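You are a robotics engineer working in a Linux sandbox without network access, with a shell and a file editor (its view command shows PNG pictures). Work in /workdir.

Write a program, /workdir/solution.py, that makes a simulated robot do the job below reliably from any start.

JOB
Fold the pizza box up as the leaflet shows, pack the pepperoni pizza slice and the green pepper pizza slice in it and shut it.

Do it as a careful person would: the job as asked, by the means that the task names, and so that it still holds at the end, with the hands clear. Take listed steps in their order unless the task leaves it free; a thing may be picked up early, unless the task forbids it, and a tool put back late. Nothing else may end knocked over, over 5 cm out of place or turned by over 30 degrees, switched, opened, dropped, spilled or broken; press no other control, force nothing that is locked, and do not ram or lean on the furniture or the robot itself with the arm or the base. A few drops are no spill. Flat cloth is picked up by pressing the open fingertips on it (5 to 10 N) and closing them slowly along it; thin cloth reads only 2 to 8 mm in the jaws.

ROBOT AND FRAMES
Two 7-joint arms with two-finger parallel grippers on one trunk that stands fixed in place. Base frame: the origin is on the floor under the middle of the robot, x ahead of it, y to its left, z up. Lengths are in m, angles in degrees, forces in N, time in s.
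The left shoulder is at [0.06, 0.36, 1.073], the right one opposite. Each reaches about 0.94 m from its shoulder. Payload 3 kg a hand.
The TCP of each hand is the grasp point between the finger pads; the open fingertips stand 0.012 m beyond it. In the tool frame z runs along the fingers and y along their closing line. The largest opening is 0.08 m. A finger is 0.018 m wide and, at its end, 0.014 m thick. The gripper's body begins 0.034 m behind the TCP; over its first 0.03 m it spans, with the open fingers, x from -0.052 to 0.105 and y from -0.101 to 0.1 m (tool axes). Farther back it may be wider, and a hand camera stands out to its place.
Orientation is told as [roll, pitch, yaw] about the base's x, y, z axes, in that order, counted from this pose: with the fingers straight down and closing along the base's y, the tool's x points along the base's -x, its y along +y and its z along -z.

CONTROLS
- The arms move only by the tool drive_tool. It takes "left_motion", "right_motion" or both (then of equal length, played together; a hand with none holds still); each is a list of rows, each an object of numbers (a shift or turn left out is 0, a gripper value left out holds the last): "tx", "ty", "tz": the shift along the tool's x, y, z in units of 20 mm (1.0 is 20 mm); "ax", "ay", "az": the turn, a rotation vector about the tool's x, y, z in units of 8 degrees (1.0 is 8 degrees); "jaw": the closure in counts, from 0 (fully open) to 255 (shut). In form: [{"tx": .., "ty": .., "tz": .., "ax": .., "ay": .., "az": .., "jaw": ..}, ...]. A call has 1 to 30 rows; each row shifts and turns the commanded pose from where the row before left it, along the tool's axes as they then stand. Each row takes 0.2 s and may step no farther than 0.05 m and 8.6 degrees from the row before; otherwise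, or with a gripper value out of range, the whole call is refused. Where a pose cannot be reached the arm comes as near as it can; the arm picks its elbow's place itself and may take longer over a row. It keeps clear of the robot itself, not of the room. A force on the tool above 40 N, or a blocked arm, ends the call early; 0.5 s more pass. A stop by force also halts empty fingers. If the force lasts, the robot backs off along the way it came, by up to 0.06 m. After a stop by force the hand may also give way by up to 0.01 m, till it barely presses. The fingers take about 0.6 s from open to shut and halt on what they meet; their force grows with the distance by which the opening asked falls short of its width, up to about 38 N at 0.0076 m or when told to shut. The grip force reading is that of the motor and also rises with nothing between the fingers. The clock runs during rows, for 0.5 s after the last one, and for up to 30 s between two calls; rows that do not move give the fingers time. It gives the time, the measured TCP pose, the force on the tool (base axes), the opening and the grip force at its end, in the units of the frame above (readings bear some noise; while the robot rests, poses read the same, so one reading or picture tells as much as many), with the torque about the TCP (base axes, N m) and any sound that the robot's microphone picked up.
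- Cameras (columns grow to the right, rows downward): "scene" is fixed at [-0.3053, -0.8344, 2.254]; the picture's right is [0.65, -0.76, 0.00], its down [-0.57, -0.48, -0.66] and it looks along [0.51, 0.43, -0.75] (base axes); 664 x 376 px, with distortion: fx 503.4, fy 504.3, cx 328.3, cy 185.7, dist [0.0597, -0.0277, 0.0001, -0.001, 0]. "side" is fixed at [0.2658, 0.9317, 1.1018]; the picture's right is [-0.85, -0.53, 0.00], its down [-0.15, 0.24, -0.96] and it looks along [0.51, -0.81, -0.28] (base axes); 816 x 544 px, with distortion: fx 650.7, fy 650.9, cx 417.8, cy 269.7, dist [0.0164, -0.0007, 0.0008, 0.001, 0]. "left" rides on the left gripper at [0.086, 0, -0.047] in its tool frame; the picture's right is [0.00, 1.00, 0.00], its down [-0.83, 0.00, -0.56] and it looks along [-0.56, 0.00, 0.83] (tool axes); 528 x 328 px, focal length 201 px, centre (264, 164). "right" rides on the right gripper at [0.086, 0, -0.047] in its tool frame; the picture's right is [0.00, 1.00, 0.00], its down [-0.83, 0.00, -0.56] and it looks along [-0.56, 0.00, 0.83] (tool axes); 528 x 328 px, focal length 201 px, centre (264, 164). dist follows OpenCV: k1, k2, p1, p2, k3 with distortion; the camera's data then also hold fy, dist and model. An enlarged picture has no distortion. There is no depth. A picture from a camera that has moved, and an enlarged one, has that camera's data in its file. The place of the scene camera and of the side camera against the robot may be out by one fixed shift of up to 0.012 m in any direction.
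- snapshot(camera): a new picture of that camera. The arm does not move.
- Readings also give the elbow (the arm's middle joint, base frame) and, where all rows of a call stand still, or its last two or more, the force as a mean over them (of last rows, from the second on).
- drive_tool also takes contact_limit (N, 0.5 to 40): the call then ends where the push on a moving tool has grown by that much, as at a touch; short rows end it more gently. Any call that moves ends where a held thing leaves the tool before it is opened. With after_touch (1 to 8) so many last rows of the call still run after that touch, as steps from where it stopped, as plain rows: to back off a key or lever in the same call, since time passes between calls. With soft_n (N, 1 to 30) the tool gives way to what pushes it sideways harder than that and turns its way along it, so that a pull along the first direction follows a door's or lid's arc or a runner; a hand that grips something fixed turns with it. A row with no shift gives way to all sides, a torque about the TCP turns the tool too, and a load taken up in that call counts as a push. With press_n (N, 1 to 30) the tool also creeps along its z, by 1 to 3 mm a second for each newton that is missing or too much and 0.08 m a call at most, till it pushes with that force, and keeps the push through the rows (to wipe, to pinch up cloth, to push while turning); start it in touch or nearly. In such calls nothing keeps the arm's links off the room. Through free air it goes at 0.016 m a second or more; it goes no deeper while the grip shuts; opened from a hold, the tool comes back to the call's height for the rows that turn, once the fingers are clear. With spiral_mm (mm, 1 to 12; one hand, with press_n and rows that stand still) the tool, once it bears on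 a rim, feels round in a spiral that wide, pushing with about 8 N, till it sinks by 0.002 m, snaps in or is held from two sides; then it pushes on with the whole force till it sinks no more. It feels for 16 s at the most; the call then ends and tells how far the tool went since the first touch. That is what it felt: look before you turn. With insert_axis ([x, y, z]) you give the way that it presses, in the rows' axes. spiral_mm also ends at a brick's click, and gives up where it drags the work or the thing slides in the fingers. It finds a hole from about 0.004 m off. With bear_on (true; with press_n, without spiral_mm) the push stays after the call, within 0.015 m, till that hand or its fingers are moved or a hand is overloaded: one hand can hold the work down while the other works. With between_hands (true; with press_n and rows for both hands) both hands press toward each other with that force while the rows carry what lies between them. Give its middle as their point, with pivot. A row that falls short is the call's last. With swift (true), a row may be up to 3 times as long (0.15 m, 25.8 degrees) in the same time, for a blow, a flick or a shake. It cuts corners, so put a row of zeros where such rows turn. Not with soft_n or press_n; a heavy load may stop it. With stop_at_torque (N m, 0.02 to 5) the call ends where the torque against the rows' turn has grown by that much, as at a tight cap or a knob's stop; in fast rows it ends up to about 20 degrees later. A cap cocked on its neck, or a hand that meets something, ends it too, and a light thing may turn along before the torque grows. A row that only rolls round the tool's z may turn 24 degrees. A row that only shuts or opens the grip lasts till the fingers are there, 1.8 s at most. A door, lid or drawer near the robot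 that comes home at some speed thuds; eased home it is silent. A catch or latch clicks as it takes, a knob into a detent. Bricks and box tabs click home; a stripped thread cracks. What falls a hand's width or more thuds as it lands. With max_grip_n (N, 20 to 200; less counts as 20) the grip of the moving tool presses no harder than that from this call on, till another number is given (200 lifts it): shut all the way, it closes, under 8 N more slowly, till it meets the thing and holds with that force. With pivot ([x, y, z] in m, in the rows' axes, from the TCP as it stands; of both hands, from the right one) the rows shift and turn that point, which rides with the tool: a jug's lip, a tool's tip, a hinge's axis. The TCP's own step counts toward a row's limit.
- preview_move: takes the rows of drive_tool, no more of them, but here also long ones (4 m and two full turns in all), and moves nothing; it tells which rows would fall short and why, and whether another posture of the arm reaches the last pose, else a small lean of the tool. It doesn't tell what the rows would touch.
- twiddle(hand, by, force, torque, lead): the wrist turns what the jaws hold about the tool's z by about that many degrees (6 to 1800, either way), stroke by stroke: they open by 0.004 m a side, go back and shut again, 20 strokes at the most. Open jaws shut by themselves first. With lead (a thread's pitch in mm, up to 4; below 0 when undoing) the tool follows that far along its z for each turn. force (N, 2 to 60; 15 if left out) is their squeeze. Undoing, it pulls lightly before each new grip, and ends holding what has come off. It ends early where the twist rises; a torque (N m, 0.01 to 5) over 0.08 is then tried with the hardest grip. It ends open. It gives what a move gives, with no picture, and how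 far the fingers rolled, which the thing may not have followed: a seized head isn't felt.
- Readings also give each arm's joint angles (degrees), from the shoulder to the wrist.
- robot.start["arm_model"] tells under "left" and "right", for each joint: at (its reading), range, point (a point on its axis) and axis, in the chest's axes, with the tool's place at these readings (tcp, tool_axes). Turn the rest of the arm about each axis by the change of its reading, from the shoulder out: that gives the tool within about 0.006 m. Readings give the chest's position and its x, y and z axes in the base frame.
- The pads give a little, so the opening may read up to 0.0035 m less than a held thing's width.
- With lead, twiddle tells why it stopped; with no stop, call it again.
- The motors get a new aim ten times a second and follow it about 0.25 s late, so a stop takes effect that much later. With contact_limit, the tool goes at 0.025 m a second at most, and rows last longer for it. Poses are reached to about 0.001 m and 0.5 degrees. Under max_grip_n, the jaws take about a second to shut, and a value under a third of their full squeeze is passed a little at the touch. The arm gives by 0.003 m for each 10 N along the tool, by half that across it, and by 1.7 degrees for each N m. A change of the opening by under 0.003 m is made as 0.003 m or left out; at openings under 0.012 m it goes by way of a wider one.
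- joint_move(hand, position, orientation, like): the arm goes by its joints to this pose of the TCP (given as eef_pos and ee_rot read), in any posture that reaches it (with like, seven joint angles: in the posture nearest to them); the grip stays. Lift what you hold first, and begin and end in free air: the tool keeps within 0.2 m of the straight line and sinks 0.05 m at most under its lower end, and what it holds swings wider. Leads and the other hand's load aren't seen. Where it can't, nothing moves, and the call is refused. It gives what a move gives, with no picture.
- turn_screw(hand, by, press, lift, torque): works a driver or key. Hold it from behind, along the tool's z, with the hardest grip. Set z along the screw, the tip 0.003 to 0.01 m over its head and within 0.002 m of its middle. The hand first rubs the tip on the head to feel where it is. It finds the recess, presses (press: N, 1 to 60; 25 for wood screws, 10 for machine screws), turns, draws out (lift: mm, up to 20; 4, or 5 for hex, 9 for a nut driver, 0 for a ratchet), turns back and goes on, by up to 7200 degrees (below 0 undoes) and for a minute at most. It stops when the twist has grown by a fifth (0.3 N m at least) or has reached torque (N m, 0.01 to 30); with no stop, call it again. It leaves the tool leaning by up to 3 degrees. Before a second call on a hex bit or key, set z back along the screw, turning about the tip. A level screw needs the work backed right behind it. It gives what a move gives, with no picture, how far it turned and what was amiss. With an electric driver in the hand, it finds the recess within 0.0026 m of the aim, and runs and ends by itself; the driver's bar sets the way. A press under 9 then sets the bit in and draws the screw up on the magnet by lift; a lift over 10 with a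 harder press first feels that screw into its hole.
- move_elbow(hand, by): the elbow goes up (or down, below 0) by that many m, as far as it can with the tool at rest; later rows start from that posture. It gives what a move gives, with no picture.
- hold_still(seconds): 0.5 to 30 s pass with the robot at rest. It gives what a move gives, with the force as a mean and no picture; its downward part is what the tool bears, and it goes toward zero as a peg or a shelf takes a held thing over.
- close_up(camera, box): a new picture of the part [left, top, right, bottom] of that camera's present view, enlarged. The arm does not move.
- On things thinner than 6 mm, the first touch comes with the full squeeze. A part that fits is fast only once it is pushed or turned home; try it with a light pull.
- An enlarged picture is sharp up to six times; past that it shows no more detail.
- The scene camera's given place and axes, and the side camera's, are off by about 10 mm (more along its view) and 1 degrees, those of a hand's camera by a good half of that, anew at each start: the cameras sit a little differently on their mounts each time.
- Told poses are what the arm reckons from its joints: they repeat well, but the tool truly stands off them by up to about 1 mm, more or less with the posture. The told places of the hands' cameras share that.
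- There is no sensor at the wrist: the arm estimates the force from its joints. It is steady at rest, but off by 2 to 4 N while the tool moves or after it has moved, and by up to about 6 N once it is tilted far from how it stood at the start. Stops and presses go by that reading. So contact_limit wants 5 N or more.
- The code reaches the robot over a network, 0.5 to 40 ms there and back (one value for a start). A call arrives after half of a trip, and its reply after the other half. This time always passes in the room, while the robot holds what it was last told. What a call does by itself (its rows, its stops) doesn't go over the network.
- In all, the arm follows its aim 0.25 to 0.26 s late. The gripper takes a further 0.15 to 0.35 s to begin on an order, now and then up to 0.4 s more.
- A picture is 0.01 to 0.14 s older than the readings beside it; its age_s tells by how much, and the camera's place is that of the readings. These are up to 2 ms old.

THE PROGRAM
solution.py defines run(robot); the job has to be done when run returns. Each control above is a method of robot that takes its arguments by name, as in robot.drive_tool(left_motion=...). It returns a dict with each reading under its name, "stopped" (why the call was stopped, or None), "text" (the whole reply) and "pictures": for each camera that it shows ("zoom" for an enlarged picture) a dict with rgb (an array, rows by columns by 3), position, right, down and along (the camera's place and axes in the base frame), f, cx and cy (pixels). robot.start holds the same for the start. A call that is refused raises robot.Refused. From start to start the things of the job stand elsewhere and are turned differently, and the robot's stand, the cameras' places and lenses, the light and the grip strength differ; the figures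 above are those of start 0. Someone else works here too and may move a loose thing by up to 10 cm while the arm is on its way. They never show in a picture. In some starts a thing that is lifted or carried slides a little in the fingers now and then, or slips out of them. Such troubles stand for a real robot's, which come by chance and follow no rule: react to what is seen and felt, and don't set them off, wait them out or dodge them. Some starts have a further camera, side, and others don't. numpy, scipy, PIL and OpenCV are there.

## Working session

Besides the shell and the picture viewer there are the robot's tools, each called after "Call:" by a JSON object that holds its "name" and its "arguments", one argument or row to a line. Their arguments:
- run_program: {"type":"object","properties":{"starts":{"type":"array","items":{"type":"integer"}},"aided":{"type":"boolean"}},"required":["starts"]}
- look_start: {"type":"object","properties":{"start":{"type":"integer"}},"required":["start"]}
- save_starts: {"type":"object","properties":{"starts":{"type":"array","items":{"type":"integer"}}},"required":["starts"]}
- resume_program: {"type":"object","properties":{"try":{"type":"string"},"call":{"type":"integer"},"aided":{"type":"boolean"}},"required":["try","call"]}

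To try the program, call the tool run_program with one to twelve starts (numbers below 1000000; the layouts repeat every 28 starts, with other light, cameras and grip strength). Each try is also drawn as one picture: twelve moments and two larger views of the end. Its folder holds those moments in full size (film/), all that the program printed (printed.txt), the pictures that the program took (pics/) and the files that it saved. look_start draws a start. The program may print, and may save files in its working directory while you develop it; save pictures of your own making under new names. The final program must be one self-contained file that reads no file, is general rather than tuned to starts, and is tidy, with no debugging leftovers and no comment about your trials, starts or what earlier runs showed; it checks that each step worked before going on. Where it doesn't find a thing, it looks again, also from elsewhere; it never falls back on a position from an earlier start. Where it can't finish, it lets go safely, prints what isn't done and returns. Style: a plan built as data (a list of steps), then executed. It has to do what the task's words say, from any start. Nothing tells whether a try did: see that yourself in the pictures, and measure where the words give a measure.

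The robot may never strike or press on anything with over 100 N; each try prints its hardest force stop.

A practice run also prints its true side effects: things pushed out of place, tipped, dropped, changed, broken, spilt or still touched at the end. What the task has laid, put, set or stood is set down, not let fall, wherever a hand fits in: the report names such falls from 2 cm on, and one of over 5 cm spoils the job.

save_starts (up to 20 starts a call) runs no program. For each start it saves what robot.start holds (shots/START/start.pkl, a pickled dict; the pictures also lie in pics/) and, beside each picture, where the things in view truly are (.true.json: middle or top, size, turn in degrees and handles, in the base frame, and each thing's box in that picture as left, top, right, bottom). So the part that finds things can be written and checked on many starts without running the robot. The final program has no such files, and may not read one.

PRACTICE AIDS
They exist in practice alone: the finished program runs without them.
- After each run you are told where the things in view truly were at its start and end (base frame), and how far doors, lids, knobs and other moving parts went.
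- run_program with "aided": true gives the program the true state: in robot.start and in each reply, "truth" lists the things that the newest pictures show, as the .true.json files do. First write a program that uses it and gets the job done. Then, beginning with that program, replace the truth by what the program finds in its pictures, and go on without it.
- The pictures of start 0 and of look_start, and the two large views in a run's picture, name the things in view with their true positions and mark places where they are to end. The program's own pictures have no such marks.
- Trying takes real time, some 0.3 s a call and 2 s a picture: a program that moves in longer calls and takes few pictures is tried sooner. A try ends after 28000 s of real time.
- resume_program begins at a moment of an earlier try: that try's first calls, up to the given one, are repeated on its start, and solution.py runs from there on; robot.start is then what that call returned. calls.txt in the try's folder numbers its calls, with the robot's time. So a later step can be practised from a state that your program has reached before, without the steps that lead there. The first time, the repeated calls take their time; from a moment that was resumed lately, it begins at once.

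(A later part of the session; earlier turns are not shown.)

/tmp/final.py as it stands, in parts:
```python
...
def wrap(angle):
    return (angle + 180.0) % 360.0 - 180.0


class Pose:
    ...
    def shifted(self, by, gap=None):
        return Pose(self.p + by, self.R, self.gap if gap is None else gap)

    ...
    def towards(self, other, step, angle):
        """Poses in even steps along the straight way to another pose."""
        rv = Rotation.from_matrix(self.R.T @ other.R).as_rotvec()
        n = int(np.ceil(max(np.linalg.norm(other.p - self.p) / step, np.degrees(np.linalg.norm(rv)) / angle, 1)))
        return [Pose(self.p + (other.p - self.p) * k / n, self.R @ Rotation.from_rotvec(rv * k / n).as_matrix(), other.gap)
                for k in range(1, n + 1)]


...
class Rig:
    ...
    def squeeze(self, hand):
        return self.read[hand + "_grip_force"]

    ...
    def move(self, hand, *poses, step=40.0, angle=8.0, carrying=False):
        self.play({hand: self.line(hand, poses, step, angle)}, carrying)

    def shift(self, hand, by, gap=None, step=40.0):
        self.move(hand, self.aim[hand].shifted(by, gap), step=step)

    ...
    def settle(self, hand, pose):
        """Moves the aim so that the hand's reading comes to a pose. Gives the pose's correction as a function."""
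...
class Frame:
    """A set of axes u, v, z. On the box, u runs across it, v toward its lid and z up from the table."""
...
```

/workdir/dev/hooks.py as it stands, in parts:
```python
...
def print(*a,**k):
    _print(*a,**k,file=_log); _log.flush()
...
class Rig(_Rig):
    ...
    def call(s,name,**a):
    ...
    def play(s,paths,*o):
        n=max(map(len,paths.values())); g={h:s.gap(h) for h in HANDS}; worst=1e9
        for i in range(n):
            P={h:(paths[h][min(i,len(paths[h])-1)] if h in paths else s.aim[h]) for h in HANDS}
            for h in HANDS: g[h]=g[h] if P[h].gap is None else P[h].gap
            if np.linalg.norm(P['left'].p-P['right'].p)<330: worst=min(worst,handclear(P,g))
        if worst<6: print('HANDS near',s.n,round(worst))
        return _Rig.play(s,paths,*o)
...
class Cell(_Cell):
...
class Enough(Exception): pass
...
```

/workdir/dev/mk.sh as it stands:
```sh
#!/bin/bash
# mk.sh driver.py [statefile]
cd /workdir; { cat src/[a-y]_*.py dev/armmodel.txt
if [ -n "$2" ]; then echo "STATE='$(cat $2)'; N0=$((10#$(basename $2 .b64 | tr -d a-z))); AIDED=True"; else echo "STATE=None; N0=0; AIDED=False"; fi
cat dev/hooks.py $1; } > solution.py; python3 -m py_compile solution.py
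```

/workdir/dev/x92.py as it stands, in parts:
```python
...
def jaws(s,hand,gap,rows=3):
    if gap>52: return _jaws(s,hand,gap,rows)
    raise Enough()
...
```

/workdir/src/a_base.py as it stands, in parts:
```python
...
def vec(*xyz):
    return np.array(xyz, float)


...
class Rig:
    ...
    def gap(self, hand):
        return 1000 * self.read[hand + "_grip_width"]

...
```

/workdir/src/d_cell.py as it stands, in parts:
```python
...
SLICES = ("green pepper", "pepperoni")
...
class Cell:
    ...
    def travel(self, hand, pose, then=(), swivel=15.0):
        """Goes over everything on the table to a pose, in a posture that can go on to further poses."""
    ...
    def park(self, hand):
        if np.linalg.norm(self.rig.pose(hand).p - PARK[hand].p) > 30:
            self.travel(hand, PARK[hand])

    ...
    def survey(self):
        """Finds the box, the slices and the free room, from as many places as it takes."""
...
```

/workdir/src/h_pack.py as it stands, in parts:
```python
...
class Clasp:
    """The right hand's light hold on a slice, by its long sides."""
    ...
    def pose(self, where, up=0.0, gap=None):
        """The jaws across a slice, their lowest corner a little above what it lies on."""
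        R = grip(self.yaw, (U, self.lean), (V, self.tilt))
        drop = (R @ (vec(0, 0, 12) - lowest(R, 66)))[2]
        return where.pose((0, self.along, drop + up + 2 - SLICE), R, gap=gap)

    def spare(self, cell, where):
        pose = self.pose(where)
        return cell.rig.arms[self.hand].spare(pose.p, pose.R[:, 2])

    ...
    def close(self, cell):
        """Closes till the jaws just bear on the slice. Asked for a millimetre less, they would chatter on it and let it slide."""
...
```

```bash
cd /workdir; cat src/e_side.py src/e_place.py; sed -n 1,40p runs/112_start2031/log.txt | cut -c1-200
```

```text
HEEL = vec(-45.5, 1.8)
CREEP = 20.0  # The closing toe pushes the blank along under the heel by about this much.


class Straddle:
    """The jaws across a side's crease: the inner finger, the heel, holds the base down while the outer one, the toe, folds."""

    def __init__(self, cell, hand, s, v, yaw):
        self.cell, self.rig, self.hand, self.s, self.v, self.yaw = cell, cell.rig, hand, s, v, yaw
        self.true, self.offset, self.last = None, 0 * Z, vec(-1.7, 80)

    def pose(self, tilt, gap=80.0, box=None):
        box = box or self.cell.box
        crease = Frame(box.point(self.s * 91.5, self.v, 0), box.yaw + 90 * (1 - self.s))
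        lift = np.interp(tilt, (0, 5), (CARD - HEEL[1] - 14 * sin(min(tilt, 0)), 0))
        return crease.pose((HEEL[0], 0, HEEL[1] + lift), grip(self.yaw, (V, -tilt)), (0, np.sign(self.yaw) * (gap / 2 + 14), 12))

    def stroke(self):
        return self.hand, [self.pose(0, 80, LOCAL), self.pose(26, 17, LOCAL)]

    def eye(self):
        """A place from which the side's edge shows against the table at any angle."""
        return self.pose(0).shifted(self.cell.box.way(-60 * self.s, 0, 115), 80)

    def tips(self):
        """Where the toe's pad and the heel's outer corner are, outward from the crease and up."""
        pose, gap = self.rig.pose(self.hand), self.rig.gap(self.hand)
        tips = [self.cell.box.local(pose.p + pose.R @ vec(0, -np.sign(self.yaw) * y, 12)) for y in (gap / 2, -gap / 2 - 14)]
        return [vec(self.s * tip[0] - 91.5, tip[2]) for tip in tips]

    def seat(self, gap, press):
        """Comes down on the base with this opening. Fully open, the toe first nudges the blank along so that it is sure to touch the edge."""
        cell, rig, hand, nudge = self.cell, self.rig, self.hand, gap >= 80
        out = cell.box.way(self.s, 0, 0)
        rig.move(hand, self.pose(-1.1).shifted(65 * Z), step=25)
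        rise = rig.touch(hand, self.pose(-1.1).shifted(5 * nudge * out))
        rig.shift(hand, rig.give(hand, 6 * Z) + 2 * Z, step=2)
        true = rig.settle(hand, self.pose(-2.7).shifted(5 * nudge * out + (rise + 1.5) * Z))
        if nudge:
            rig.shift(hand, -8.5 * out, step=2)
            cell.box = Frame(cell.box.origin + out * (self.tips()[0][0] - 48), cell.box.yaw)
        else:
            rig.play({hand: [true(self.pose(-2.7, gap)).shifted((rise + 1.5) * Z, gap)] * 3})
        rig.move(hand, *(true(self.pose(-1.7, gap)).shifted(rise * Z + rig.give(hand, -each * Z)) for each in (4, press)), step=1.5)
        self.true = rig.settle(hand, Pose(rig.pose(hand).p, self.pose(-1.7).R))
        self.offset, self.last = rig.pose(hand).p - self.pose(-1.7, gap).p, vec(-1.7, gap)
        note(cell, hand, "pressed", self.tips())

    def roll(self, steps):
        """The way over the heel through steps of tilt, expected opening and asked opening."""
        path = []
        for tilt, gap, ask in steps:
            path += [self.true(self.pose(*(self.last + (vec(tilt, gap) - self.last) * k))).shifted(self.offset, ask) for k in (0.2, 0.8, 1)]
            self.last = vec(tilt, gap)
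        return path

    def go(self, steps, press):
        rig, hand = self.rig, self.hand
        self.offset = self.offset + rig.give(hand, Z * np.clip(rig.force(hand)[2] - press, -8, 8) * 0.7)
        rig.play({hand: self.roll(steps)})
        note(self.cell, hand, "%.0f %.0f %.0f" % tuple(steps[-1]), self.tips())

    def leave(self, steps):
        """Lifts the heel, which would jam as the jaws open, and lets the side spring back gently."""
        rig, hand = self.rig, self.hand
        lift = rig.pose(hand).p - rig.aim[hand].p + 3.5 * Z
        self.offset = self.offset + lift
        rig.play({hand: rig.line(hand, [rig.aim[hand].shifted(lift)], 4) + self.roll(steps)})
        note(self.cell, hand, "eased", self.tips())
        gap = max(steps[-1][2], 66)
        rig.move(hand, self.pose(15, gap).shifted(14 * Z, gap), self.pose(0).shifted(75 * Z, 80), self.eye(), step=20)


def by_edge(angle, start, short):
    """Tilt, opening and asked opening with which the toe carries the side's edge along from the angle at which it met it."""
    edge, up = vec(48 * cos(angle), 0.8 + 48 * sin(angle)) - HEEL, np.clip(48 * sin(start) - 1, 0, 16)
    tilt = np.degrees(np.arctan2(edge[1], edge[0]) - np.arcsin(up / np.linalg.norm(edge))) - np.interp(angle - start, (0, 10), (1.1, 0))
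    gap = min(np.sqrt(edge @ edge - up * up) - 14, 80)
    return tilt, gap, gap - short


def by_face(angle, short, heel=HEEL):
    """Tilt, opening and asked opening with which the toe bears on the side's outer face."""
    tilt = np.interp(angle, (30, 40, 50, 60, 75, 90, 143), (-1, 3, 7, 11, 16, 20, 26))
    face = np.outer(np.arange(0, 48.1, 0.25), (cos(angle), sin(angle))) + (1.5 * sin(angle), 1.5 - 1.5 * cos(angle)) - heel
    across, up = face @ (cos(tilt), sin(tilt)), face @ (-sin(tilt), cos(tilt))
    gap = (across - 0.4 * np.maximum(up - 17, 0))[up > -1].max() - 14
    return tilt, gap, gap - short


def lift_side(cell, jaws, name):
    """Carries a flat or low side up by its edge, so that the toe can get under it afterwards."""
    rig, start = cell.rig, cell.angle(name)
    flat, short = start < 6, 4.0
    top, press = (38, 24) if flat else (min(start + 52, 70), 19)
    jaws.seat(80 if flat else min(by_edge(start, start, 0)[1], 76.5), press)
    for angle in [start, start + 3, *np.linspace(start + 8, top, int(top - start) // 5)]:
        jaws.go([by_edge(angle, start, short)], press)
        firm = 11 - (0.1 if flat else 0.25) * angle
        short = np.clip(short + np.clip((firm - rig.squeeze(jaws.hand)) / 4.5, -1.5, 1.8), 2, 8)
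    rig.wait(7)
    cell.folds[name] = 0.5 * top
    jaws.leave([by_edge(top - 8, start, 0), by_edge(top - 16, start, -4)])


def close_side(cell, jaws, name, over=143.0, press=17):
    """Closes the jaws on a raised side till it is well past upright, and holds it there so that it springs back to upright."""
    angles = np.arange(min(cell.angle(name), 38), over + 0.1, 0.5)
    gaps = np.array([by_face(angle, 0)[1] for angle in angles])
    steps = [by_face(np.interp(-gap, -gaps, angles), 1.5) for gap in np.linspace(76, gaps[-1], 17)]
    jaws.seat(min(steps[0][1] + 2, 76.5), press)
    for k in range(0, len(steps), 2):
        jaws.go(steps[k:k + 2], press)
    jaws.go([(*steps[-1][:2], steps[-1][1] - 5.5)], press)
    cell.rig.wait(8)
    note(cell, jaws.hand, "held", jaws.tips())
    cell.folds[name] = 0.585 * over
    jaws.leave([(tilt, gap, gap) for tilt, gap, _ in steps[-2:-9:-1]])
    cell.box = Frame(cell.box.point(-jaws.s * CREEP, 0, 0), cell.box.yaw)


def straddles(cell, yaws):
    """The ways to take a side that is not folded yet, the one that has been begun first."""
    todo = [s for s in SIDES if cell.angle(SIDES[s] + " side") < UPRIGHT]
    begun = [s for s in todo if cell.angle(SIDES[s] + " side") > 6]
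    return [Straddle(cell, "left", s, -50 * np.sign(yaw), yaw) for s in begun or todo for yaw in yaws]


def side_strokes(cell):
    return [jaws.stroke() for jaws in straddles(cell, (-90,))]


def fold_side(cell):
    """Folds up the side that is easiest to get at, in as many goes as it takes."""
    yaw = min((-90, 90), key=lambda each: abs(wrap(cell.box.yaw + each + 70)))
    jaws = min(straddles(cell, (yaw,)), key=lambda each: hand_strain(cell, lie(cell.box)[None], [each.stroke()]) + each.pose(0).p[0] / 100)
    name = SIDES[jaws.s] + " side"
    cell.aside(other(jaws.hand))
    cell.travel(jaws.hand, jaws.eye(), [jaws.pose(0), jaws.pose(26, 17)])
    cell.look(jaws.hand)
    for _ in range(4):
        before = cell.angle(name)
        (lift_side if before < 24 else close_side)(cell, jaws, name)
        cell.look(jaws.hand, {name: 8.0}, [{name: before}, {name: (before + cell.angle(name)) / 2}])
        if cell.angle(name) >= UPRIGHT:
            return


SIDES = {-1: "left", 1: "right"}
UPRIGHT = 74.0


class Pinch:
    """A hold on a standing side by its faces."""

    def __init__(self, hand, s, v, yaw, lean):
        self.hand, self.s, self.v, self.yaw, self.lean, self.angle = hand, s, v, yaw, lean, 90.0

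    def pose(self, box, gap=None):
        at = (self.s * (91.5 + 26 * cos(self.angle)), self.v, 1.5 + 26 * sin(self.angle))
        return box.pose(at, grip(self.yaw, (U, self.lean), (V, self.s * (90 - self.angle))), gap=gap)

    def stroke(self):
        return self.hand, [self.pose(LOCAL)]

    def eye(self, cell):
        """A place over the tray's middle, from which neither side is seen edge on."""
        return cell.within(self.hand, cell.box.pose((0, self.v, 150), grip(self.yaw), gap=40))

    def look(self, cell, loose=None, shapes=()):
        cell.rig.move(self.hand, self.eye(cell))
        cell.look(self.hand, loose, shapes)

    def take(self, cell, then=()):
        rig = cell.rig
        cell.travel(self.hand, self.eye(cell), [self.pose(box) for box in (cell.box, *then)])
        cell.look(self.hand)
        self.angle = min(cell.angle(SIDES[self.s] + " side"), 90)
        above = self.pose(cell.box).shifted(60 * Z)
        rig.play({self.hand: rig.line(self.hand, [above], 30) + [above] + above.towards(self.pose(cell.box), 12, 8)})
        rig.jaws(self.hand, 0, 6)
        cell.hold = self
        self.check(cell)

    def check(self, cell):
        if not 0.8 < cell.rig.gap(self.hand) < 6:
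            raise Trouble("the jaws do not hold the %s side" % SIDES[self.s])

    def press(self, cell, force):
        cell.rig.move(self.hand, self.pose(cell.box).shifted(cell.rig.give(self.hand, -force * Z)), step=2)

    def carry(self, cell, boxes):
        for k in range(0, len(boxes), 8):
            cell.rig.move(self.hand, *(self.pose(box).shifted(0.5 * Z) for box in boxes[k:k + 8]), step=12, angle=4, carrying=True)
            cell.box = boxes[k:k + 8][-1]
            self.check(cell)

    def set_down(self, cell):
        rig, cell.hold = cell.rig, None
        aim, low = rig.aim[self.hand], self.pose(cell.box)
        if np.linalg.norm((aim.p - low.p)[:2]) > 25:
            low = aim.shifted(Z * (low.p - aim.p))
        if rig.gap(self.hand) > 0.8:
            rig.move(self.hand, low, step=3, angle=3)

    def release(self, cell):
        self.set_down(cell)
        cell.rig.jaws(self.hand, 30, 4)
        cell.rig.shift(self.hand, 90 * Z, step=20)


def lie(box):
    return vec(*box.origin[:2], box.yaw)


def laid(points, places):
    """Points given in the box's axes, for each of the places (x, y, yaw) where the box may lie."""
    (x, y, yaw), (u, v, z) = places.T[..., None], np.transpose(points)
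    return np.dstack([x + cos(yaw) * u - sin(yaw) * v, y + sin(yaw) * u + cos(yaw) * v, TABLE + z + 0 * x])


def lack(margin, wanted, scale):
    return (np.maximum(wanted - margin, 0) / scale) ** 2


def box_strain(cell, places):
    """How badly each place suits the box: it should be clear of other things and lie on the table."""
    shape = outline(LOCAL, cell.folds)
    points = laid(shape, places)
    borne = (shape[:, 2] < 10) & (np.abs(shape[:, 1]) < 150)
    return lack(cell.room.clearance(points).min(axis=1), 25, 7) + lack(points[:, borne, 0].min(axis=1) - cell.room.edge, 20, 10)


def hand_strain(cell, places, strokes):
    """How badly each place suits the hands' strokes on the box: they should be within reach, and clear of other things and of the table."""
    spans, corners = [], []
    for hand, poses in strokes:
        for pose in poses:
            ends = laid([pose.p, pose.p + pose.R[:, 2]], places)
            spans.append(cell.rig.arms[hand].span(ends[:, 0], ends[:, 1] - ends[:, 0]))
            corners.append(hull(pose))
    reach = lack(STRETCHED - np.max(spans, axis=0), 35, 8) + lack(np.min(spans, axis=0), CRAMPED, 12)
    bodies = np.array(corners)[:, 2:]
    sunk = laid(bodies[bodies[..., 2] < 4], places)[..., 0].max(axis=1, initial=0)
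    return reach + lack(cell.room.clearance(laid(np.vstack(corners), places)).min(axis=1), 25, 7) + lack(cell.room.edge - sunk, 25, 7)


def feasible(cell, place, strokes, margin):
    """Whether the arms can make the strokes on the box at a place, with their joints a margin short of their stops."""
    box = Frame((*place[:2], TABLE), place[2])
    return all(cell.rig.postures(hand, [box.pose(pose.p, pose.R, (0, 0, 0)) for pose in poses], margin=margin)[1] < 1 for hand, poses in strokes)


def best_place(cell, strokes, later, handy, margin):
    """The place near a handy one that best suits the box, the strokes and also later ones; None if the box lies about as well."""
    def cost(places):
        off = (places - handy) / (100, 100, 12)
        return box_strain(cell, places) + hand_strain(cell, places, strokes) + (off ** 2).sum(axis=1)

    here = lie(cell.box)
    here[2] = handy[2] + wrap(here[2] - handy[2])
    best = vec(*handy)
    for step in (vec(30, 30, 7), vec(10, 10, 2.5)):
        places = best + step * (np.indices((13, 13, 9)).reshape(3, -1).T - (6, 6, 4))
        places = places[np.argsort(cost(places) + sum(np.minimum(hand_strain(cell, places, each), 4) for each in later))]
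        least, best = next(((least, place) for least in (margin + 3, 10, 6) for place in places[:40] if feasible(cell, place, strokes, least)), (6, best))
    return None if np.diff(cost(np.array([best, here])))[0] < 3.5 and feasible(cell, here, strokes, min(margin, least - 1.5)) else best


def best_slide(cell, goal):
    """A pinch and the places along a way to a goal: straight, or turning at a spot that has room for it."""
    here, routes = lie(cell.box), []
    turns = wrap(goal[2] - here[2]) + vec(-360, 0, 360)
    for yaw in here[2] + turns[np.abs(turns) < 230]:
        end = vec(*goal[:2], yaw)
        routes.append([here, (2 * here + end) / 3, (here + 2 * end) / 3, end])
        routes += [[here, (x, y, here[2]), (x, y, yaw), end] for x in range(480, 700, 30) for y in range(40, 400, 40)]
    routes = np.array(routes)
    shares = np.linspace(0, 3, 37)
    ways = np.einsum("rkc,ks->rsc", routes, [np.interp(shares, range(4), unit) for unit in np.eye(4)])
    lengths = np.linalg.norm(np.diff(routes * (1, 1, 3), axis=1), axis=2).sum(axis=1)
    costs = box_strain(cell, ways.reshape(-1, 3)).reshape(len(ways), -1).mean(axis=1) + lengths / 400
    v = 50 if cell.angle("back wall") < 15 else -20
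    choices = []
    for pinch in [Pinch(hand, s, v, yaw, 0) for hand in cell.calibrated for s in SIDES for yaw in (-90, 90) if cell.angle(SIDES[s] + " side") > 60]:
        strain = hand_strain(cell, ways.reshape(-1, 3), [pinch.stroke()]).reshape(len(ways), -1)
        total = costs + strain.mean(axis=1) + 0.2 * strain.max(axis=1) + 0.1 * pinch.s
        choices += [(total[k], pinch, ways[k]) for k in np.argsort(total)[:3]]
    for _, pinch, way in sorted(choices, key=lambda each: each[0]):
        boxes = [Frame((x, y, TABLE), yaw) for x, y, yaw in way]
        if cell.rig.postures(pinch.hand, [pinch.pose(box) for box in boxes[::3]])[1] < 1:
            return pinch, boxes
    raise Trouble("no hand can slide the box to where it is needed")


def arrange(cell, strokes, later, handy, margin):
    """Slides the box by a standing side to where the hands can work on it, if it does not lie there."""
    goal = best_place(cell, strokes, later, handy, margin)
    if goal is None:
        return
    pinch, boxes = best_slide(cell, goal)
    print("SLIDE", lie(cell.box), "->", lie(boxes[12]), lie(boxes[24]), goal, pinch.hand, pinch.s, pinch.yaw)
    cell.park(other(pinch.hand))
    pinch.take(cell, boxes[3::3])
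    if np.linalg.norm(cell.box.origin - boxes[0].origin) > 10:
        pinch.release(cell)
        raise Trouble("the box has been moved")
    pinch.carry(cell, boxes[1:])
    pinch.release(cell)
    pinch.look(cell)
STATE 8 gauge the left camera
CAL 19 left [-2.6 -1.9  8.2  0.4  0.2 -0.2] err [-0.1  1.   0.1]
STATE 19 fold up one side
LOOK 21 l [617.  71. -13.] moved 1.1 err [0.9 1.4 0.1] [122   0]  | 
MERIT [120. 120. 107. 112.]
LOOK 42 l [622.  70. -13.] moved 2.9 err [0.8 1.6 0.2] [120   0] Lside=14 | Lside=14
MERIT [116. 118.  99. 105.]
LOOK 66 l [630.  68. -13.] moved 7.8 err [0.5 1.5 0.1] [118   0] Lside=35 | Lside=35
STOP 84 drive_tool stopped in row 3 (left hand): the force on the tool passed i [(array([-1.,  1.,  4.]), 15.6)]
Could not fold up one side: stopped in row 3 (left hand): the force on the tool passed its limit at 40 N (the readings are from after the stop); the commanded pose is now the measured one.
STATE 91 fold up one side
MERIT [-176.  -74.  135.   91.  188. -127.  -75.  -89.]
LOOK 93 l [667.  63.  -8.] moved 48.4 err [-0.6  2.1 -0.1] [208   6] Lside=78 | Lside=76
STATE 93 fold up the other side
SLIDE [667.2  63.2  -7.6] -> [648.2  75.5  -4.4] [629.1  87.7  -1.2] [610. 100.   2.] left -1 -90
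LOOK 96 l [668.  62.  -7.] moved 1.2 err [-0.   1.4  0.1] [96  1] Lside=77 | Lside=76
LOOK 108 l [610. 101.   2.] moved 1.3 err [ 1.1  1.6 -0.1] [63  0] Lside=77 | Lside=76
LOOK 111 l [609. 100.   2.] moved 1.1 err [ 0.3  0.8 -0.1] [80  0] Lside=77 | Lside=76
MERIT [78. 78. 65. 69.]
LOOK 132 l [605. 100.   2.] moved 1.7 err [0.4 1.  0.3] [80  1] Lside=77 Rside=15 | Lside=76 Rside=16
MERIT [66. 69. 56. 58.]
LOOK 156 l [591. 102.   2.] moved 14.5 err [0.  1.7 0.1] [75  3] Lside=77 Rside=38 | Lside=75 Rside=37
MERIT [ 73.  73. -75.  57.]
LOOK 178 l [569. 101.   2.] moved 2.4 err [-0.7 -1.2  0.3] [75  1] Lside=77 Rbear=-8 Rfear=-7 Rside=85 | Lside=75 Rbear=-7 Rfear=-7 Rside=86
STATE 178 gauge the right camera
LOOK 180 l [570. 103.   1.] moved 2.6 err [-0.   0.9  0.1] [91  0] Lside=77 Rbear=-8 Rfear=-8 Rside=86 | Lside=75 Rbear=-7 Rfear=-7 Rside=86
CAL 189 right [-2.1  1.8 -3.5 -0.1  0.  -0.7] err [-0.3 -1.2  0. ]
STATE 189 fold in the back ears
SLIDE [569.4 100.6   1.4] -> [630.  120.    1.4] [630. 120.   2.] [610. 100.   2.] left -1 -90
LOOK 193 l [568. 101.   2.] moved 1.7 err [-1.4 -0.4  0.2] [50  1] Lside=77 Rbear=-9 Rfear=-7 Rside=85 | Lside=75 Rbear=-7 Rfear=-7 Rside=86
LOOK 205 l [608. 100.   2.] moved 1.9 err [-1.1 -0.1  0. ] [50  2] Lside=77 Rbear=-8 Rfear=-7 Rside=85 | Lside=76 Rbear=-7 Rfear=-7 Rside=86
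LOOK 209 r [610. 100.   2.] moved 1.6 err [-0.1 -1.  -0.1] [109   0] Lside=78 Rbear=-8 Rfear=-7 Rside=86 | Lside=76 Rbear=-7 Rfear=-7 Rside=86
LOOK 217 l [611. 103.   2.] moved 3.5 err [ 1.6  2.1 -0.1] [134   0] Lside=75 Rbear=-8 Rfear=-7 Rside=86 | Lside=76 Rbear=-7 Rfear=-7 Rside=86
LOOK 224 l [609. 103.   2.] moved 2.3 err [-0.1  2.2  0.3] [115   0] Lbear=86 Lside=75 Rbear=-8 Rfear=-6 Rside=85 | Lbear=86 Lside=73 Rbear=-7 Rfear=-7 Rside=85
MERIT [111. 111.  50.  86.  70.]
LOOK 235 l [610. 102.   2.] moved 1.9 err [0.2 0.8 0.1] [115   2] Lbear=86 Lside=74 Rbear=86 Rfear=-7 Rside=81 | Lbear=86 Lside=73 Rbear=82 Rfear=-7 Rside=82
STATE 235 fold in the front ears
LOOK 237 l [610. 102.   2.] moved 0.3 err [-0.   0.8  0.1] [115   2] Lbear=86 Lside=74 Rbear=86 Rfear=-7 Rside=81 | Lbear=86 Lside=73 Rbear=82 Rfear=-7 Rside=82
LOOK 245 r [608.  99.   2.] moved 2.9 err [-1.3 -1.5  0.3] [95  0] Lbear=86 Lside=74 Rbear=86 Rfear=-7 Rside=82 | Lbear=86 Lside=73 Rbear=82 Rside=82
LOOK 252 r [610.  99.   2.] moved 1.4 err [ 0.  -1.2  0.1] [114   0] Lbear=86 Lfear=86 Lside=74 Rbear=86 Rfear=-7 Rside=82 | Lbear=86 Lside=73 Rbear=82 Rfear=-7 Rside=82
```

```bash
cd /workdir; for d in 112_start2031 101_start29 101_start34 104_start1018 097_start75 097_start61 096_start53 096_start28 095_start12 095_start1; do echo "== $d"; grep -B2 "passed i" runs/$d/log.txt | grep -v "^MERIT\|Could" | cut -c1-150 | head -3; done; sed -n 66,88p runs/112_start2031/calls.txt | cut -c1-260
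```

```text
== 112_start2031
LOOK 66 l [630.  68. -13.] moved 7.8 err [0.5 1.5 0.1] [118   0] Lside=35 | Lside=35
STOP 84 drive_tool stopped in row 3 (left hand): the force on the tool passed i [(array([-1.,  1.,  4.]), 15.6)]
== 101_start29
LOOK 66 l [662.  87.  -2.] moved 11.6 err [1.1 0.5 0.2] [126   0] Lside=35 | Lside=35
STOP 84 drive_tool stopped in row 1 (left hand): the force on the tool passed i [(array([-1., -0.,  7.]), 13.7)]
== 101_start34
LOOK 103 l [611. 131.  -0.] moved 2.0 err [ 0.7 -0.5 -0. ] [68  2] Lbear=-2 Lside=85 | Lside=84
LOOK 106 l [611. 132.  -0.] moved 0.9 err [ 0.7  0.4 -0.1] [78  0] Lbear=-2 Lside=85 | Lside=84
STOP 123 drive_tool stopped in row 3 (left hand): the force on the tool passed i [(array([-5.,  2.,  4.]), 69.6)]
== 104_start1018
LOOK 66 l [731.  96.   1.] moved 11.3 err [ 1.5  0.7 -0. ] [122   1] Lside=37 | Lside=36
STOP 84 drive_tool stopped in row 2 (left hand): the force on the tool passed i [(array([0., 3., 4.]), 13.0)]
== 097_start75
LOOK 66 l [704. 229.  -5.] moved 10.9 err [0.8 0.2 0.1] [125   0] Lside=36 | Lside=35
STOP 84 drive_tool stopped in row 1 (left hand): the force on the tool passed i [(array([-2.,  1.,  3.]), 18.0)]
== 097_start61
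LOOK 103 l [600. 189.   2.] moved 1.0 err [ 0.  -0.6 -0.1] [64  0] Lbear=-2 Lside=85 | Lside=84
LOOK 106 l [599. 190.   2.] moved 0.7 err [-0.4 -0.2 -0.1] [91  1] Lbear=-4 Lside=85 | Lside=84
STOP 115 drive_tool stopped in row 3 (left hand): the force on the tool passed i [(array([-0.,  2.,  2.]), 75.5)]
== 096_start53
STATE 19 fold up one side
LOOK 21 l [703. 151.   0.] moved 0.4 err [0.4 0.1 0. ] [137   0]  | 
STOP 30 drive_tool stopped in row 1 (left hand): the force on the tool passed i [(array([-2.,  1.,  2.]), 75.6)]
== 096_start28
LOOK 66 l [731. 279. 178.] moved 13.2 err [-1.2  0.9 -0.2] [146   0] Rside=35 | Rside=35
STOP 77 drive_tool stopped in row 4 (left hand): the force on the tool passed i [(array([-3., -0., -0.]), 56.9)]
== 095_start12
LOOK 66 l [738. 168.  -1.] moved 9.5 err [0.2 1.4 0.2] [138   1] Lside=36 | Lside=36
STOP 84 drive_tool stopped in row 1 (left hand): the force on the tool passed i [(array([-2., -1.,  3.]), 19.0)]
== 095_start1
STATE 88 fold up the other side
LOOK 90 l [679.  87.  -2.] moved 1.3 err [-0.2  0.   0. ] [108   1] Lbear=-2 Lside=87 | Lside=85
STOP 109 drive_tool stopped in row 6 (left hand): the force on the tool passed i [(array([1., 1., 7.]), 70.2)]
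66 132.1 s snapshot
67 133.9 s drive_tool
68 135.0 s drive_tool
69 137.2 s drive_tool
70 138.3 s drive_tool
71 139.0 s drive_tool
72 140.1 s drive_tool
73 142.1 s drive_tool
74 142.8 s drive_tool
75 144.5 s drive_tool
76 146.3 s drive_tool
77 148.0 s drive_tool
78 149.7 s drive_tool
79 151.5 s drive_tool
80 153.2 s drive_tool
81 154.9 s drive_tool
82 156.7 s drive_tool
83 158.3 s drive_tool
84 159.3 s drive_tool
85 160.1 s drive_tool
86 161.6 s drive_tool
87 163.1 s drive_tool
88 165.7 s drive_tool
```

```bash
cd /workdir; cat > dev/x96.py <<'EOF'
VERBOSE=1
_begin=begin
def begin(cell,step):
    _begin(cell,step)
    if 'one side' not in step.words: raise Enough()
EOF
dev/mk.sh dev/x96.py runs/112_start2031/state019.b64
```

```text
(no output)
```

Call:
{"name": "resume_program", "arguments": {
  "try": "112_start2031",
  "call": 19,
  "aided": true
}}

```text
start 2031: the program ran to its end; ended at 174 s after 69 calls; force stops 0; side effects: none; picture: runs/113_start2031/film.png
truly, at the start (base frame, m): pizza box middle [0.615, 0.069, 0.741], turned -13.0 degrees; pepperoni pizza slice middle [0.801, -0.428, 0.761], turned 32.0 degrees; pizza box inside top [0.616, 0.071, 0.743], turned -13.0 degrees; green pepper pizza slice middle [0.723, -0.288, 0.761], turned 27.0 degrees; pizza box inner wall middle [0.576, -0.101, 0.741], turned to 0.0 degrees (shut 90.0, open 0.0); serving board middle [0.762, -0.358, 0.746], turned 29.0 degrees; pizza box wall top middle [0.582, -0.075, 0.741], turned to -0.0 degrees (shut 90.0, open 0.0); pizza box left side middle [0.503, 0.095, 0.741], turned to 0.0 degrees (shut 90.0, open 0.0); pizza box left front ear middle [0.476, -0.024, 0.741], turned to -0.0 degrees (shut 90.0, open 0.0); pizza box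 front wall middle [0.589, -0.048, 0.741], turned to -0.0 degrees (shut 90.0, open 0.0); pizza box right front ear middle [0.701, -0.076, 0.741], turned to -0.0 degrees (shut 90.0, open 0.0); pizza box left back ear middle [0.53, 0.212, 0.741], turned to 0.0 degrees (shut 90.0, open 0.0); pizza box back wall middle [0.642, 0.187, 0.741], turned to -0.0 degrees (shut 90.0, open 0.0)
truly, at the end (base frame, m): pizza box middle [0.645, 0.061, 0.741], turned -12.0 degrees; pepperoni pizza slice middle [0.801, -0.428, 0.761], turned 32.0 degrees; pizza box inside top [0.646, 0.062, 0.743], turned -12.0 degrees; green pepper pizza slice middle [0.723, -0.288, 0.761], turned 27.0 degrees; pizza box left side middle [0.553, 0.08, 0.766], turned to 83.8 degrees (shut 90.0, open 0.0); pizza box left back ear middle [0.577, 0.198, 0.765], turned to -0.6 degrees (shut 90.0, open 0.0); pizza box back wall middle [0.67, 0.179, 0.741], turned to 0.0 degrees (shut 90.0, open 0.0); pizza box left front ear middle [0.528, -0.04, 0.765], turned to -0.6 degrees (shut 90.0, open 0.0); pizza box right side middle [0.759, 0.037, 0.742], turned to 0.1 degrees (shut 90.0, open 0.0); pizza box front wall middle [0.621, -0.057, 0.742], turned to 0.0 degrees (shut 90.0, open 0.0); pizza box right back ear middle [0.783, 0.155, 0.742], turned to 0.1 degrees (shut 90.0, open 0.0); pizza box left lid wing middle [0.59, 0.317, 0.742], turned to 0.0 degrees (shut 90.0, open 0.0); pizza box lid middle [0.693, 0.292, 0.741], turned to -0.0 degrees (shut 90.0, open 0.0); pizza box wall top middle [0.615, -0.084, 0.742], turned to -0.0 degrees (shut 90.0, open 0.0); pizza box inner wall middle [0.61, -0.111, 0.742], turned to -0.0 degrees (shut 90.0, open 0.0); pizza box right front ear middle [0.733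, -0.083, 0.742], turned to 0.1 degrees (shut 90.0, open 0.0)
truly, parts that move: pizza box inner wall turns from 90 (shut) to 0 (open) degrees: 0 at the start, 0 to 0 on the way, -0 at the end; pizza box wall top turns from 90 (shut) to 0 (open) degrees: -0 at the start, -0 to -0 on the way, -0 at the end; pizza box left side turns from 90 (shut) to 0 (open) degrees: 0 at the start, 0 to 141.2 on the way, 83.8 at the end; pizza box left front ear turns from 90 (shut) to 0 (open) degrees: -0 at the start, -14 to -0 on the way, -0.6 at the end; pizza box front wall turns from 90 (shut) to 0 (open) degrees: -0 at the start, -0 to 0.1 on the way, 0 at the end; pizza box right front ear turns from 90 (shut) to 0 (open) degrees: -0 at the start, -0 to 0.2 on the way, 0.1 at the end; pizza box left back ear turns from 90 (shut) to 0 (open) degrees: 0 at the start, -14 to 0.1 on the way, -0.6 at the end; pizza box back wall turns from 90 (shut) to 0 (open) degrees: -0 at the start, -0 to 0.2 on the way, 0 at the end
```

```bash
cd /workdir; cut -c1-170 $(ls -d runs/* | tail -1)/log.txt
```

```text
STATE 19 fold up one side
LOOK 21 l [617.  71. -13.] moved 1.1 err [0.9 1.5 0.1] [120   0]  | 
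  29 pressed l [ 48.    1.3 -45.7   4.2] e [ 4.4 -1.1 12.3] F [ 4.  0. 24.] w 79.8 0 
  30 -2 80 76 l [ 47.8   1.3 -44.1   4.4] e [ 3.5 -1.1 12.6] F [ 1.  2. 25.] w 78.0 6 
  31 0 79 74 l [ 47.5   1.6 -44.1   4.2] e [ 3.2 -1.  11.1] F [-2.  0. 22.] w 77.7 8 
  32 3 79 74 l [ 47.3   4.8 -44.1   3.4] e [ 3.3 -0.9 11.1] F [-4. -0. 22.] w 77.4 11 
  33 6 79 73 l [ 47.    8.  -44.    2.9] e [ 3.  -1.1 11.3] F [-5.  1. 24.] w 77.1 11 
  34 9 78 73 l [ 46.4  12.  -43.9   2.5] e [ 2.7 -1.2 11.1] F [-6.  3. 23.] w 76.8 10 
  35 11 77 72 l [ 45.2  15.8 -44.    2.2] e [ 2.8 -1.3 11.2] F [-7.  3. 24.] w 76.2 8 
  36 14 76 71 l [ 43.9  19.7 -44.    1.8] e [ 2.6 -1.3 11.1] F [-5.  2. 22.] w 75.6 13 
  37 16 75 71 l [ 42.2  23.1 -43.9   1.6] e [ 2.6 -1.2 11.6] F [-8.  1. 25.] w 74.7 10 
  38 19 74 71 l [ 40.2  26.5 -44.    1.5] e [ 2.2 -1.4 11.2] F [-6.  0. 24.] w 73.8 7 
  40 eased l [ 48.3  21.4 -43.9   4. ] e [-0.5 -0.6  1.1] F [-1. -0.  0.] w 79.8 0 
MERIT [118. 118. 106. 110.]
LOOK 42 l [621.  70. -13.] moved 2.3 err [1.  1.5 0.2] [118   0] Lside=14 | Lside=14
  50 pressed l [ 44.3   1.5 -45.2   4.4] e [ 2.9 -1.2 10.5] F [ 1.  0. 17.] w 75.6 0 
  51 -1 78 74 l [ 44.4   1.5 -44.6   4.4] e [ 3.5 -1.1 10.8] F [ 3.  1. 18.] w 75.0 6 
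  52 1 78 73 l [ 44.4   2.3 -44.6   4.2] e [ 3.2 -1.2 10.3] F [ 1.  1. 16.] w 75.0 6 
  53 4 77 72 l [ 43.8   6.  -44.5   3.7] e [ 3.2 -1.3 11.1] F [-1. -0. 18.] w 74.4 4 
  54 6 76 71 l [ 42.8   9.9 -44.4   2.9] e [ 3.2 -1.2 11.2] F [-2.  2. 20.] w 73.5 6 
  55 9 75 71 l [ 41.9  13.2 -44.4   2.7] e [ 2.8 -1.1 10.7] F [-3. -1. 18.] w 72.9 7 
  56 11 74 70 l [ 40.3  16.2 -44.5   2.3] e [ 2.8 -1.3 10.6] F [-6.  1. 19.] w 72.0 5 
  57 14 72 69 l [ 39.   19.  -44.4   2.1] e [ 2.2 -1.2 10.2] F [-4.  0. 17.] w 71.1 6 
  58 16 71 69 l [ 36.9  22.1 -44.4   1.6] e [ 2.4 -1.3 10.7] F [-7.  1. 22.] w 69.9 3 
  59 19 69 67 l [ 34.4  25.3 -44.6   1.7] e [ 2.1 -1.3 10.1] F [-6.  1. 20.] w 68.4 4 
  60 21 67 65 l [ 31.8  28.6 -44.5   2.4] e [ 1.8 -1.1 10.6] F [-5.  1. 21.] w 66.6 4 
  61 23 65 63 l [ 28.5  31.3 -44.4   2.2] e [ 1.7 -1.  10.2] F [-8.  2. 20.] w 64.5 3 
  62 26 63 61 l [ 25.2  33.7 -44.3   2.1] e [ 1.7 -0.9 10.1] F [-7. -0. 21.] w 62.4 3 
  64 eased l [ 37.7  32.4 -45.2   5.2] e [-0.6 -0.   1.3] F [ 1. -0. -1.] w 73.2 0 
MERIT [114. 114.  97. 103.]
LOOK 66 l [628.  68. -12.] moved 7.6 err [0.3 1.7 0.1] [116   1] Lside=35 | Lside=35
  74 pressed l [ 39.7   1.3 -45.    4.2] e [ 1.9 -1.7  9.2] F [ 2.  0. 15.] w 70.8 0 
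  75 1 69 68 l [ 37.2   3.3 -44.3   4. ] e [ 1.8 -1.4  9.5] F [-1.  1. 15.] w 67.5 0 
  76 5 65 64 l [ 33.2   8.3 -43.6   3. ] e [ 1.6 -1.5 10.1] F [-3.  1. 17.] w 63.0 0 
  77 12 58 57 l [ 25.3  14.7 -43.4   2.1] e [ 1.2 -1.6  9.1] F [-5.  1. 16.] w 55.8 0 
  78 16 51 49 l [ 17.6  17.9 -43.5   1.9] e [ 1.2 -1.4  9.4] F [-5. -0. 16.] w 49.2 0 
  79 19 44 42 l [  9.8  18.8 -43.2   1.7] e [ 1.3 -1.6  9.8] F [-5.  3. 17.] w 41.7 0 
  80 21 37 35 l [  2.8  18.6 -43.6   1.8] e [ 1.4 -1.8 10.3] F [-6.  1. 20.] w 35.4 0 
  81 23 30 28 l [ -4.   17.6 -43.2   2. ] e [ 0.6 -1.5  9.5] F [-6.  1. 18.] w 28.2 0 
  82 25 22 21 l [-11.3  16.9 -43.4   2.3] e [ 0.8 -1.6  9.8] F [-5.  2. 16.] w 21.3 3 
  83 26 19 17 l [-13.4  16.3 -43.6   2. ] e [ 0.3 -1.8 10.2] F [-8.  3. 20.] w 19.5 6 
  84 26 19 13 l [-15.2  16.  -43.2   2.5] e [ 0.7 -1.5  9.3] F [-7.  3. 17.] w 17.1 12 
  85 held l [-16.1  15.9 -43.3   2.8] e [ 1.2 -1.6  9.4] F [-5.  2. 16.] w 16.2 10 
  86 eased l [ 11.2  25.9 -43.1   6.9] e [-1.1 -1.3  1.2] F [ 1.  0. -2.] w 43.5 0 
MERIT [113. 112.  26.  92.]
LOOK 88 l [646.  62. -12.] moved 4.1 err [0.2 1.8 0.1] [113   0] Lbear=-2 Lside=85 | Lside=84
STATE 88 fold up the other side
ENOUGH
```

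```bash
cd /workdir; cat > dev/x97.py <<'EOF'
VERBOSE=0
def run(robot):
    cell=Cell(robot); rig=cell.rig; cell.survey(); cell.park('left')
    name=max(SLICES,key=lambda each: Clasp(90).spare(cell, cell.slices[each]))
    where=cell.slices[name]
    clasp=Clasp(min((-90, 90), key=lambda yaw: abs(wrap(where.yaw + yaw - 40)))); clasp.name=name
    if clasp.spare(cell,where)<8: print('far'); return
    cell.travel('right', clasp.pose(where, 70, 70), [clasp.pose(where)])
    def truth():
        rig.call('snapshot',camera='right'); t=rig.T[name+' pizza slice']; return Frame(1000*np.array(t['centre'])+5*Z,t['yaw']),t['tilt']
    def st(): return '%.1f/%.1f'%(rig.gap('right'),rig.squeeze('right'))
    home=None
    for k in range(4):
        where,_=truth(); home=home or where
        if np.linalg.norm(where.origin-home.origin)>30: print('away',where.origin-home.origin); return
        rig.move('right', clasp.pose(where, 25,70), clasp.pose(where, 4), step=12)
        rig.move('right', rig.settle('right', clasp.pose(where, 3))(clasp.pose(where)), step=2)
        clasp.close(cell); a=st()
        aim=rig.aim['right']
        z0=rig.pose('right').p[2]-where.origin[2]
        off,up=aim.shifted(8*Z),aim.shifted(66*Z); far=up.shifted(vec(-90,60,0))
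        path=aim.towards(off,4,8)+off.towards(up,18,8)+up.towards(far,30,8)+far.towards(up,30,8)+up.towards(far,30,8)+far.towards(up,30,8)+[up]*3
        n=rig.n; rig.patience=5; rig.play({'right':path})
        f,tilt=truth(); b=st()
        sunk=rig.pose('right').p[2]-f.origin[2]-z0
        print(a,'|',b,'sunk %.1f tilt %d calls %d'%(sunk,tilt,rig.n-n),(f.origin-where.origin)[:2])
        if sunk>15: rig.jaws('right',70,3); continue
        rig.move('right',clasp.pose(home,3+max(sunk-2,0)),step=8); rig.jaws('right',62,3); rig.shift('right',40*Z)
EOF
dev/mk.sh dev/x97.py
```

```text
(no output)
```

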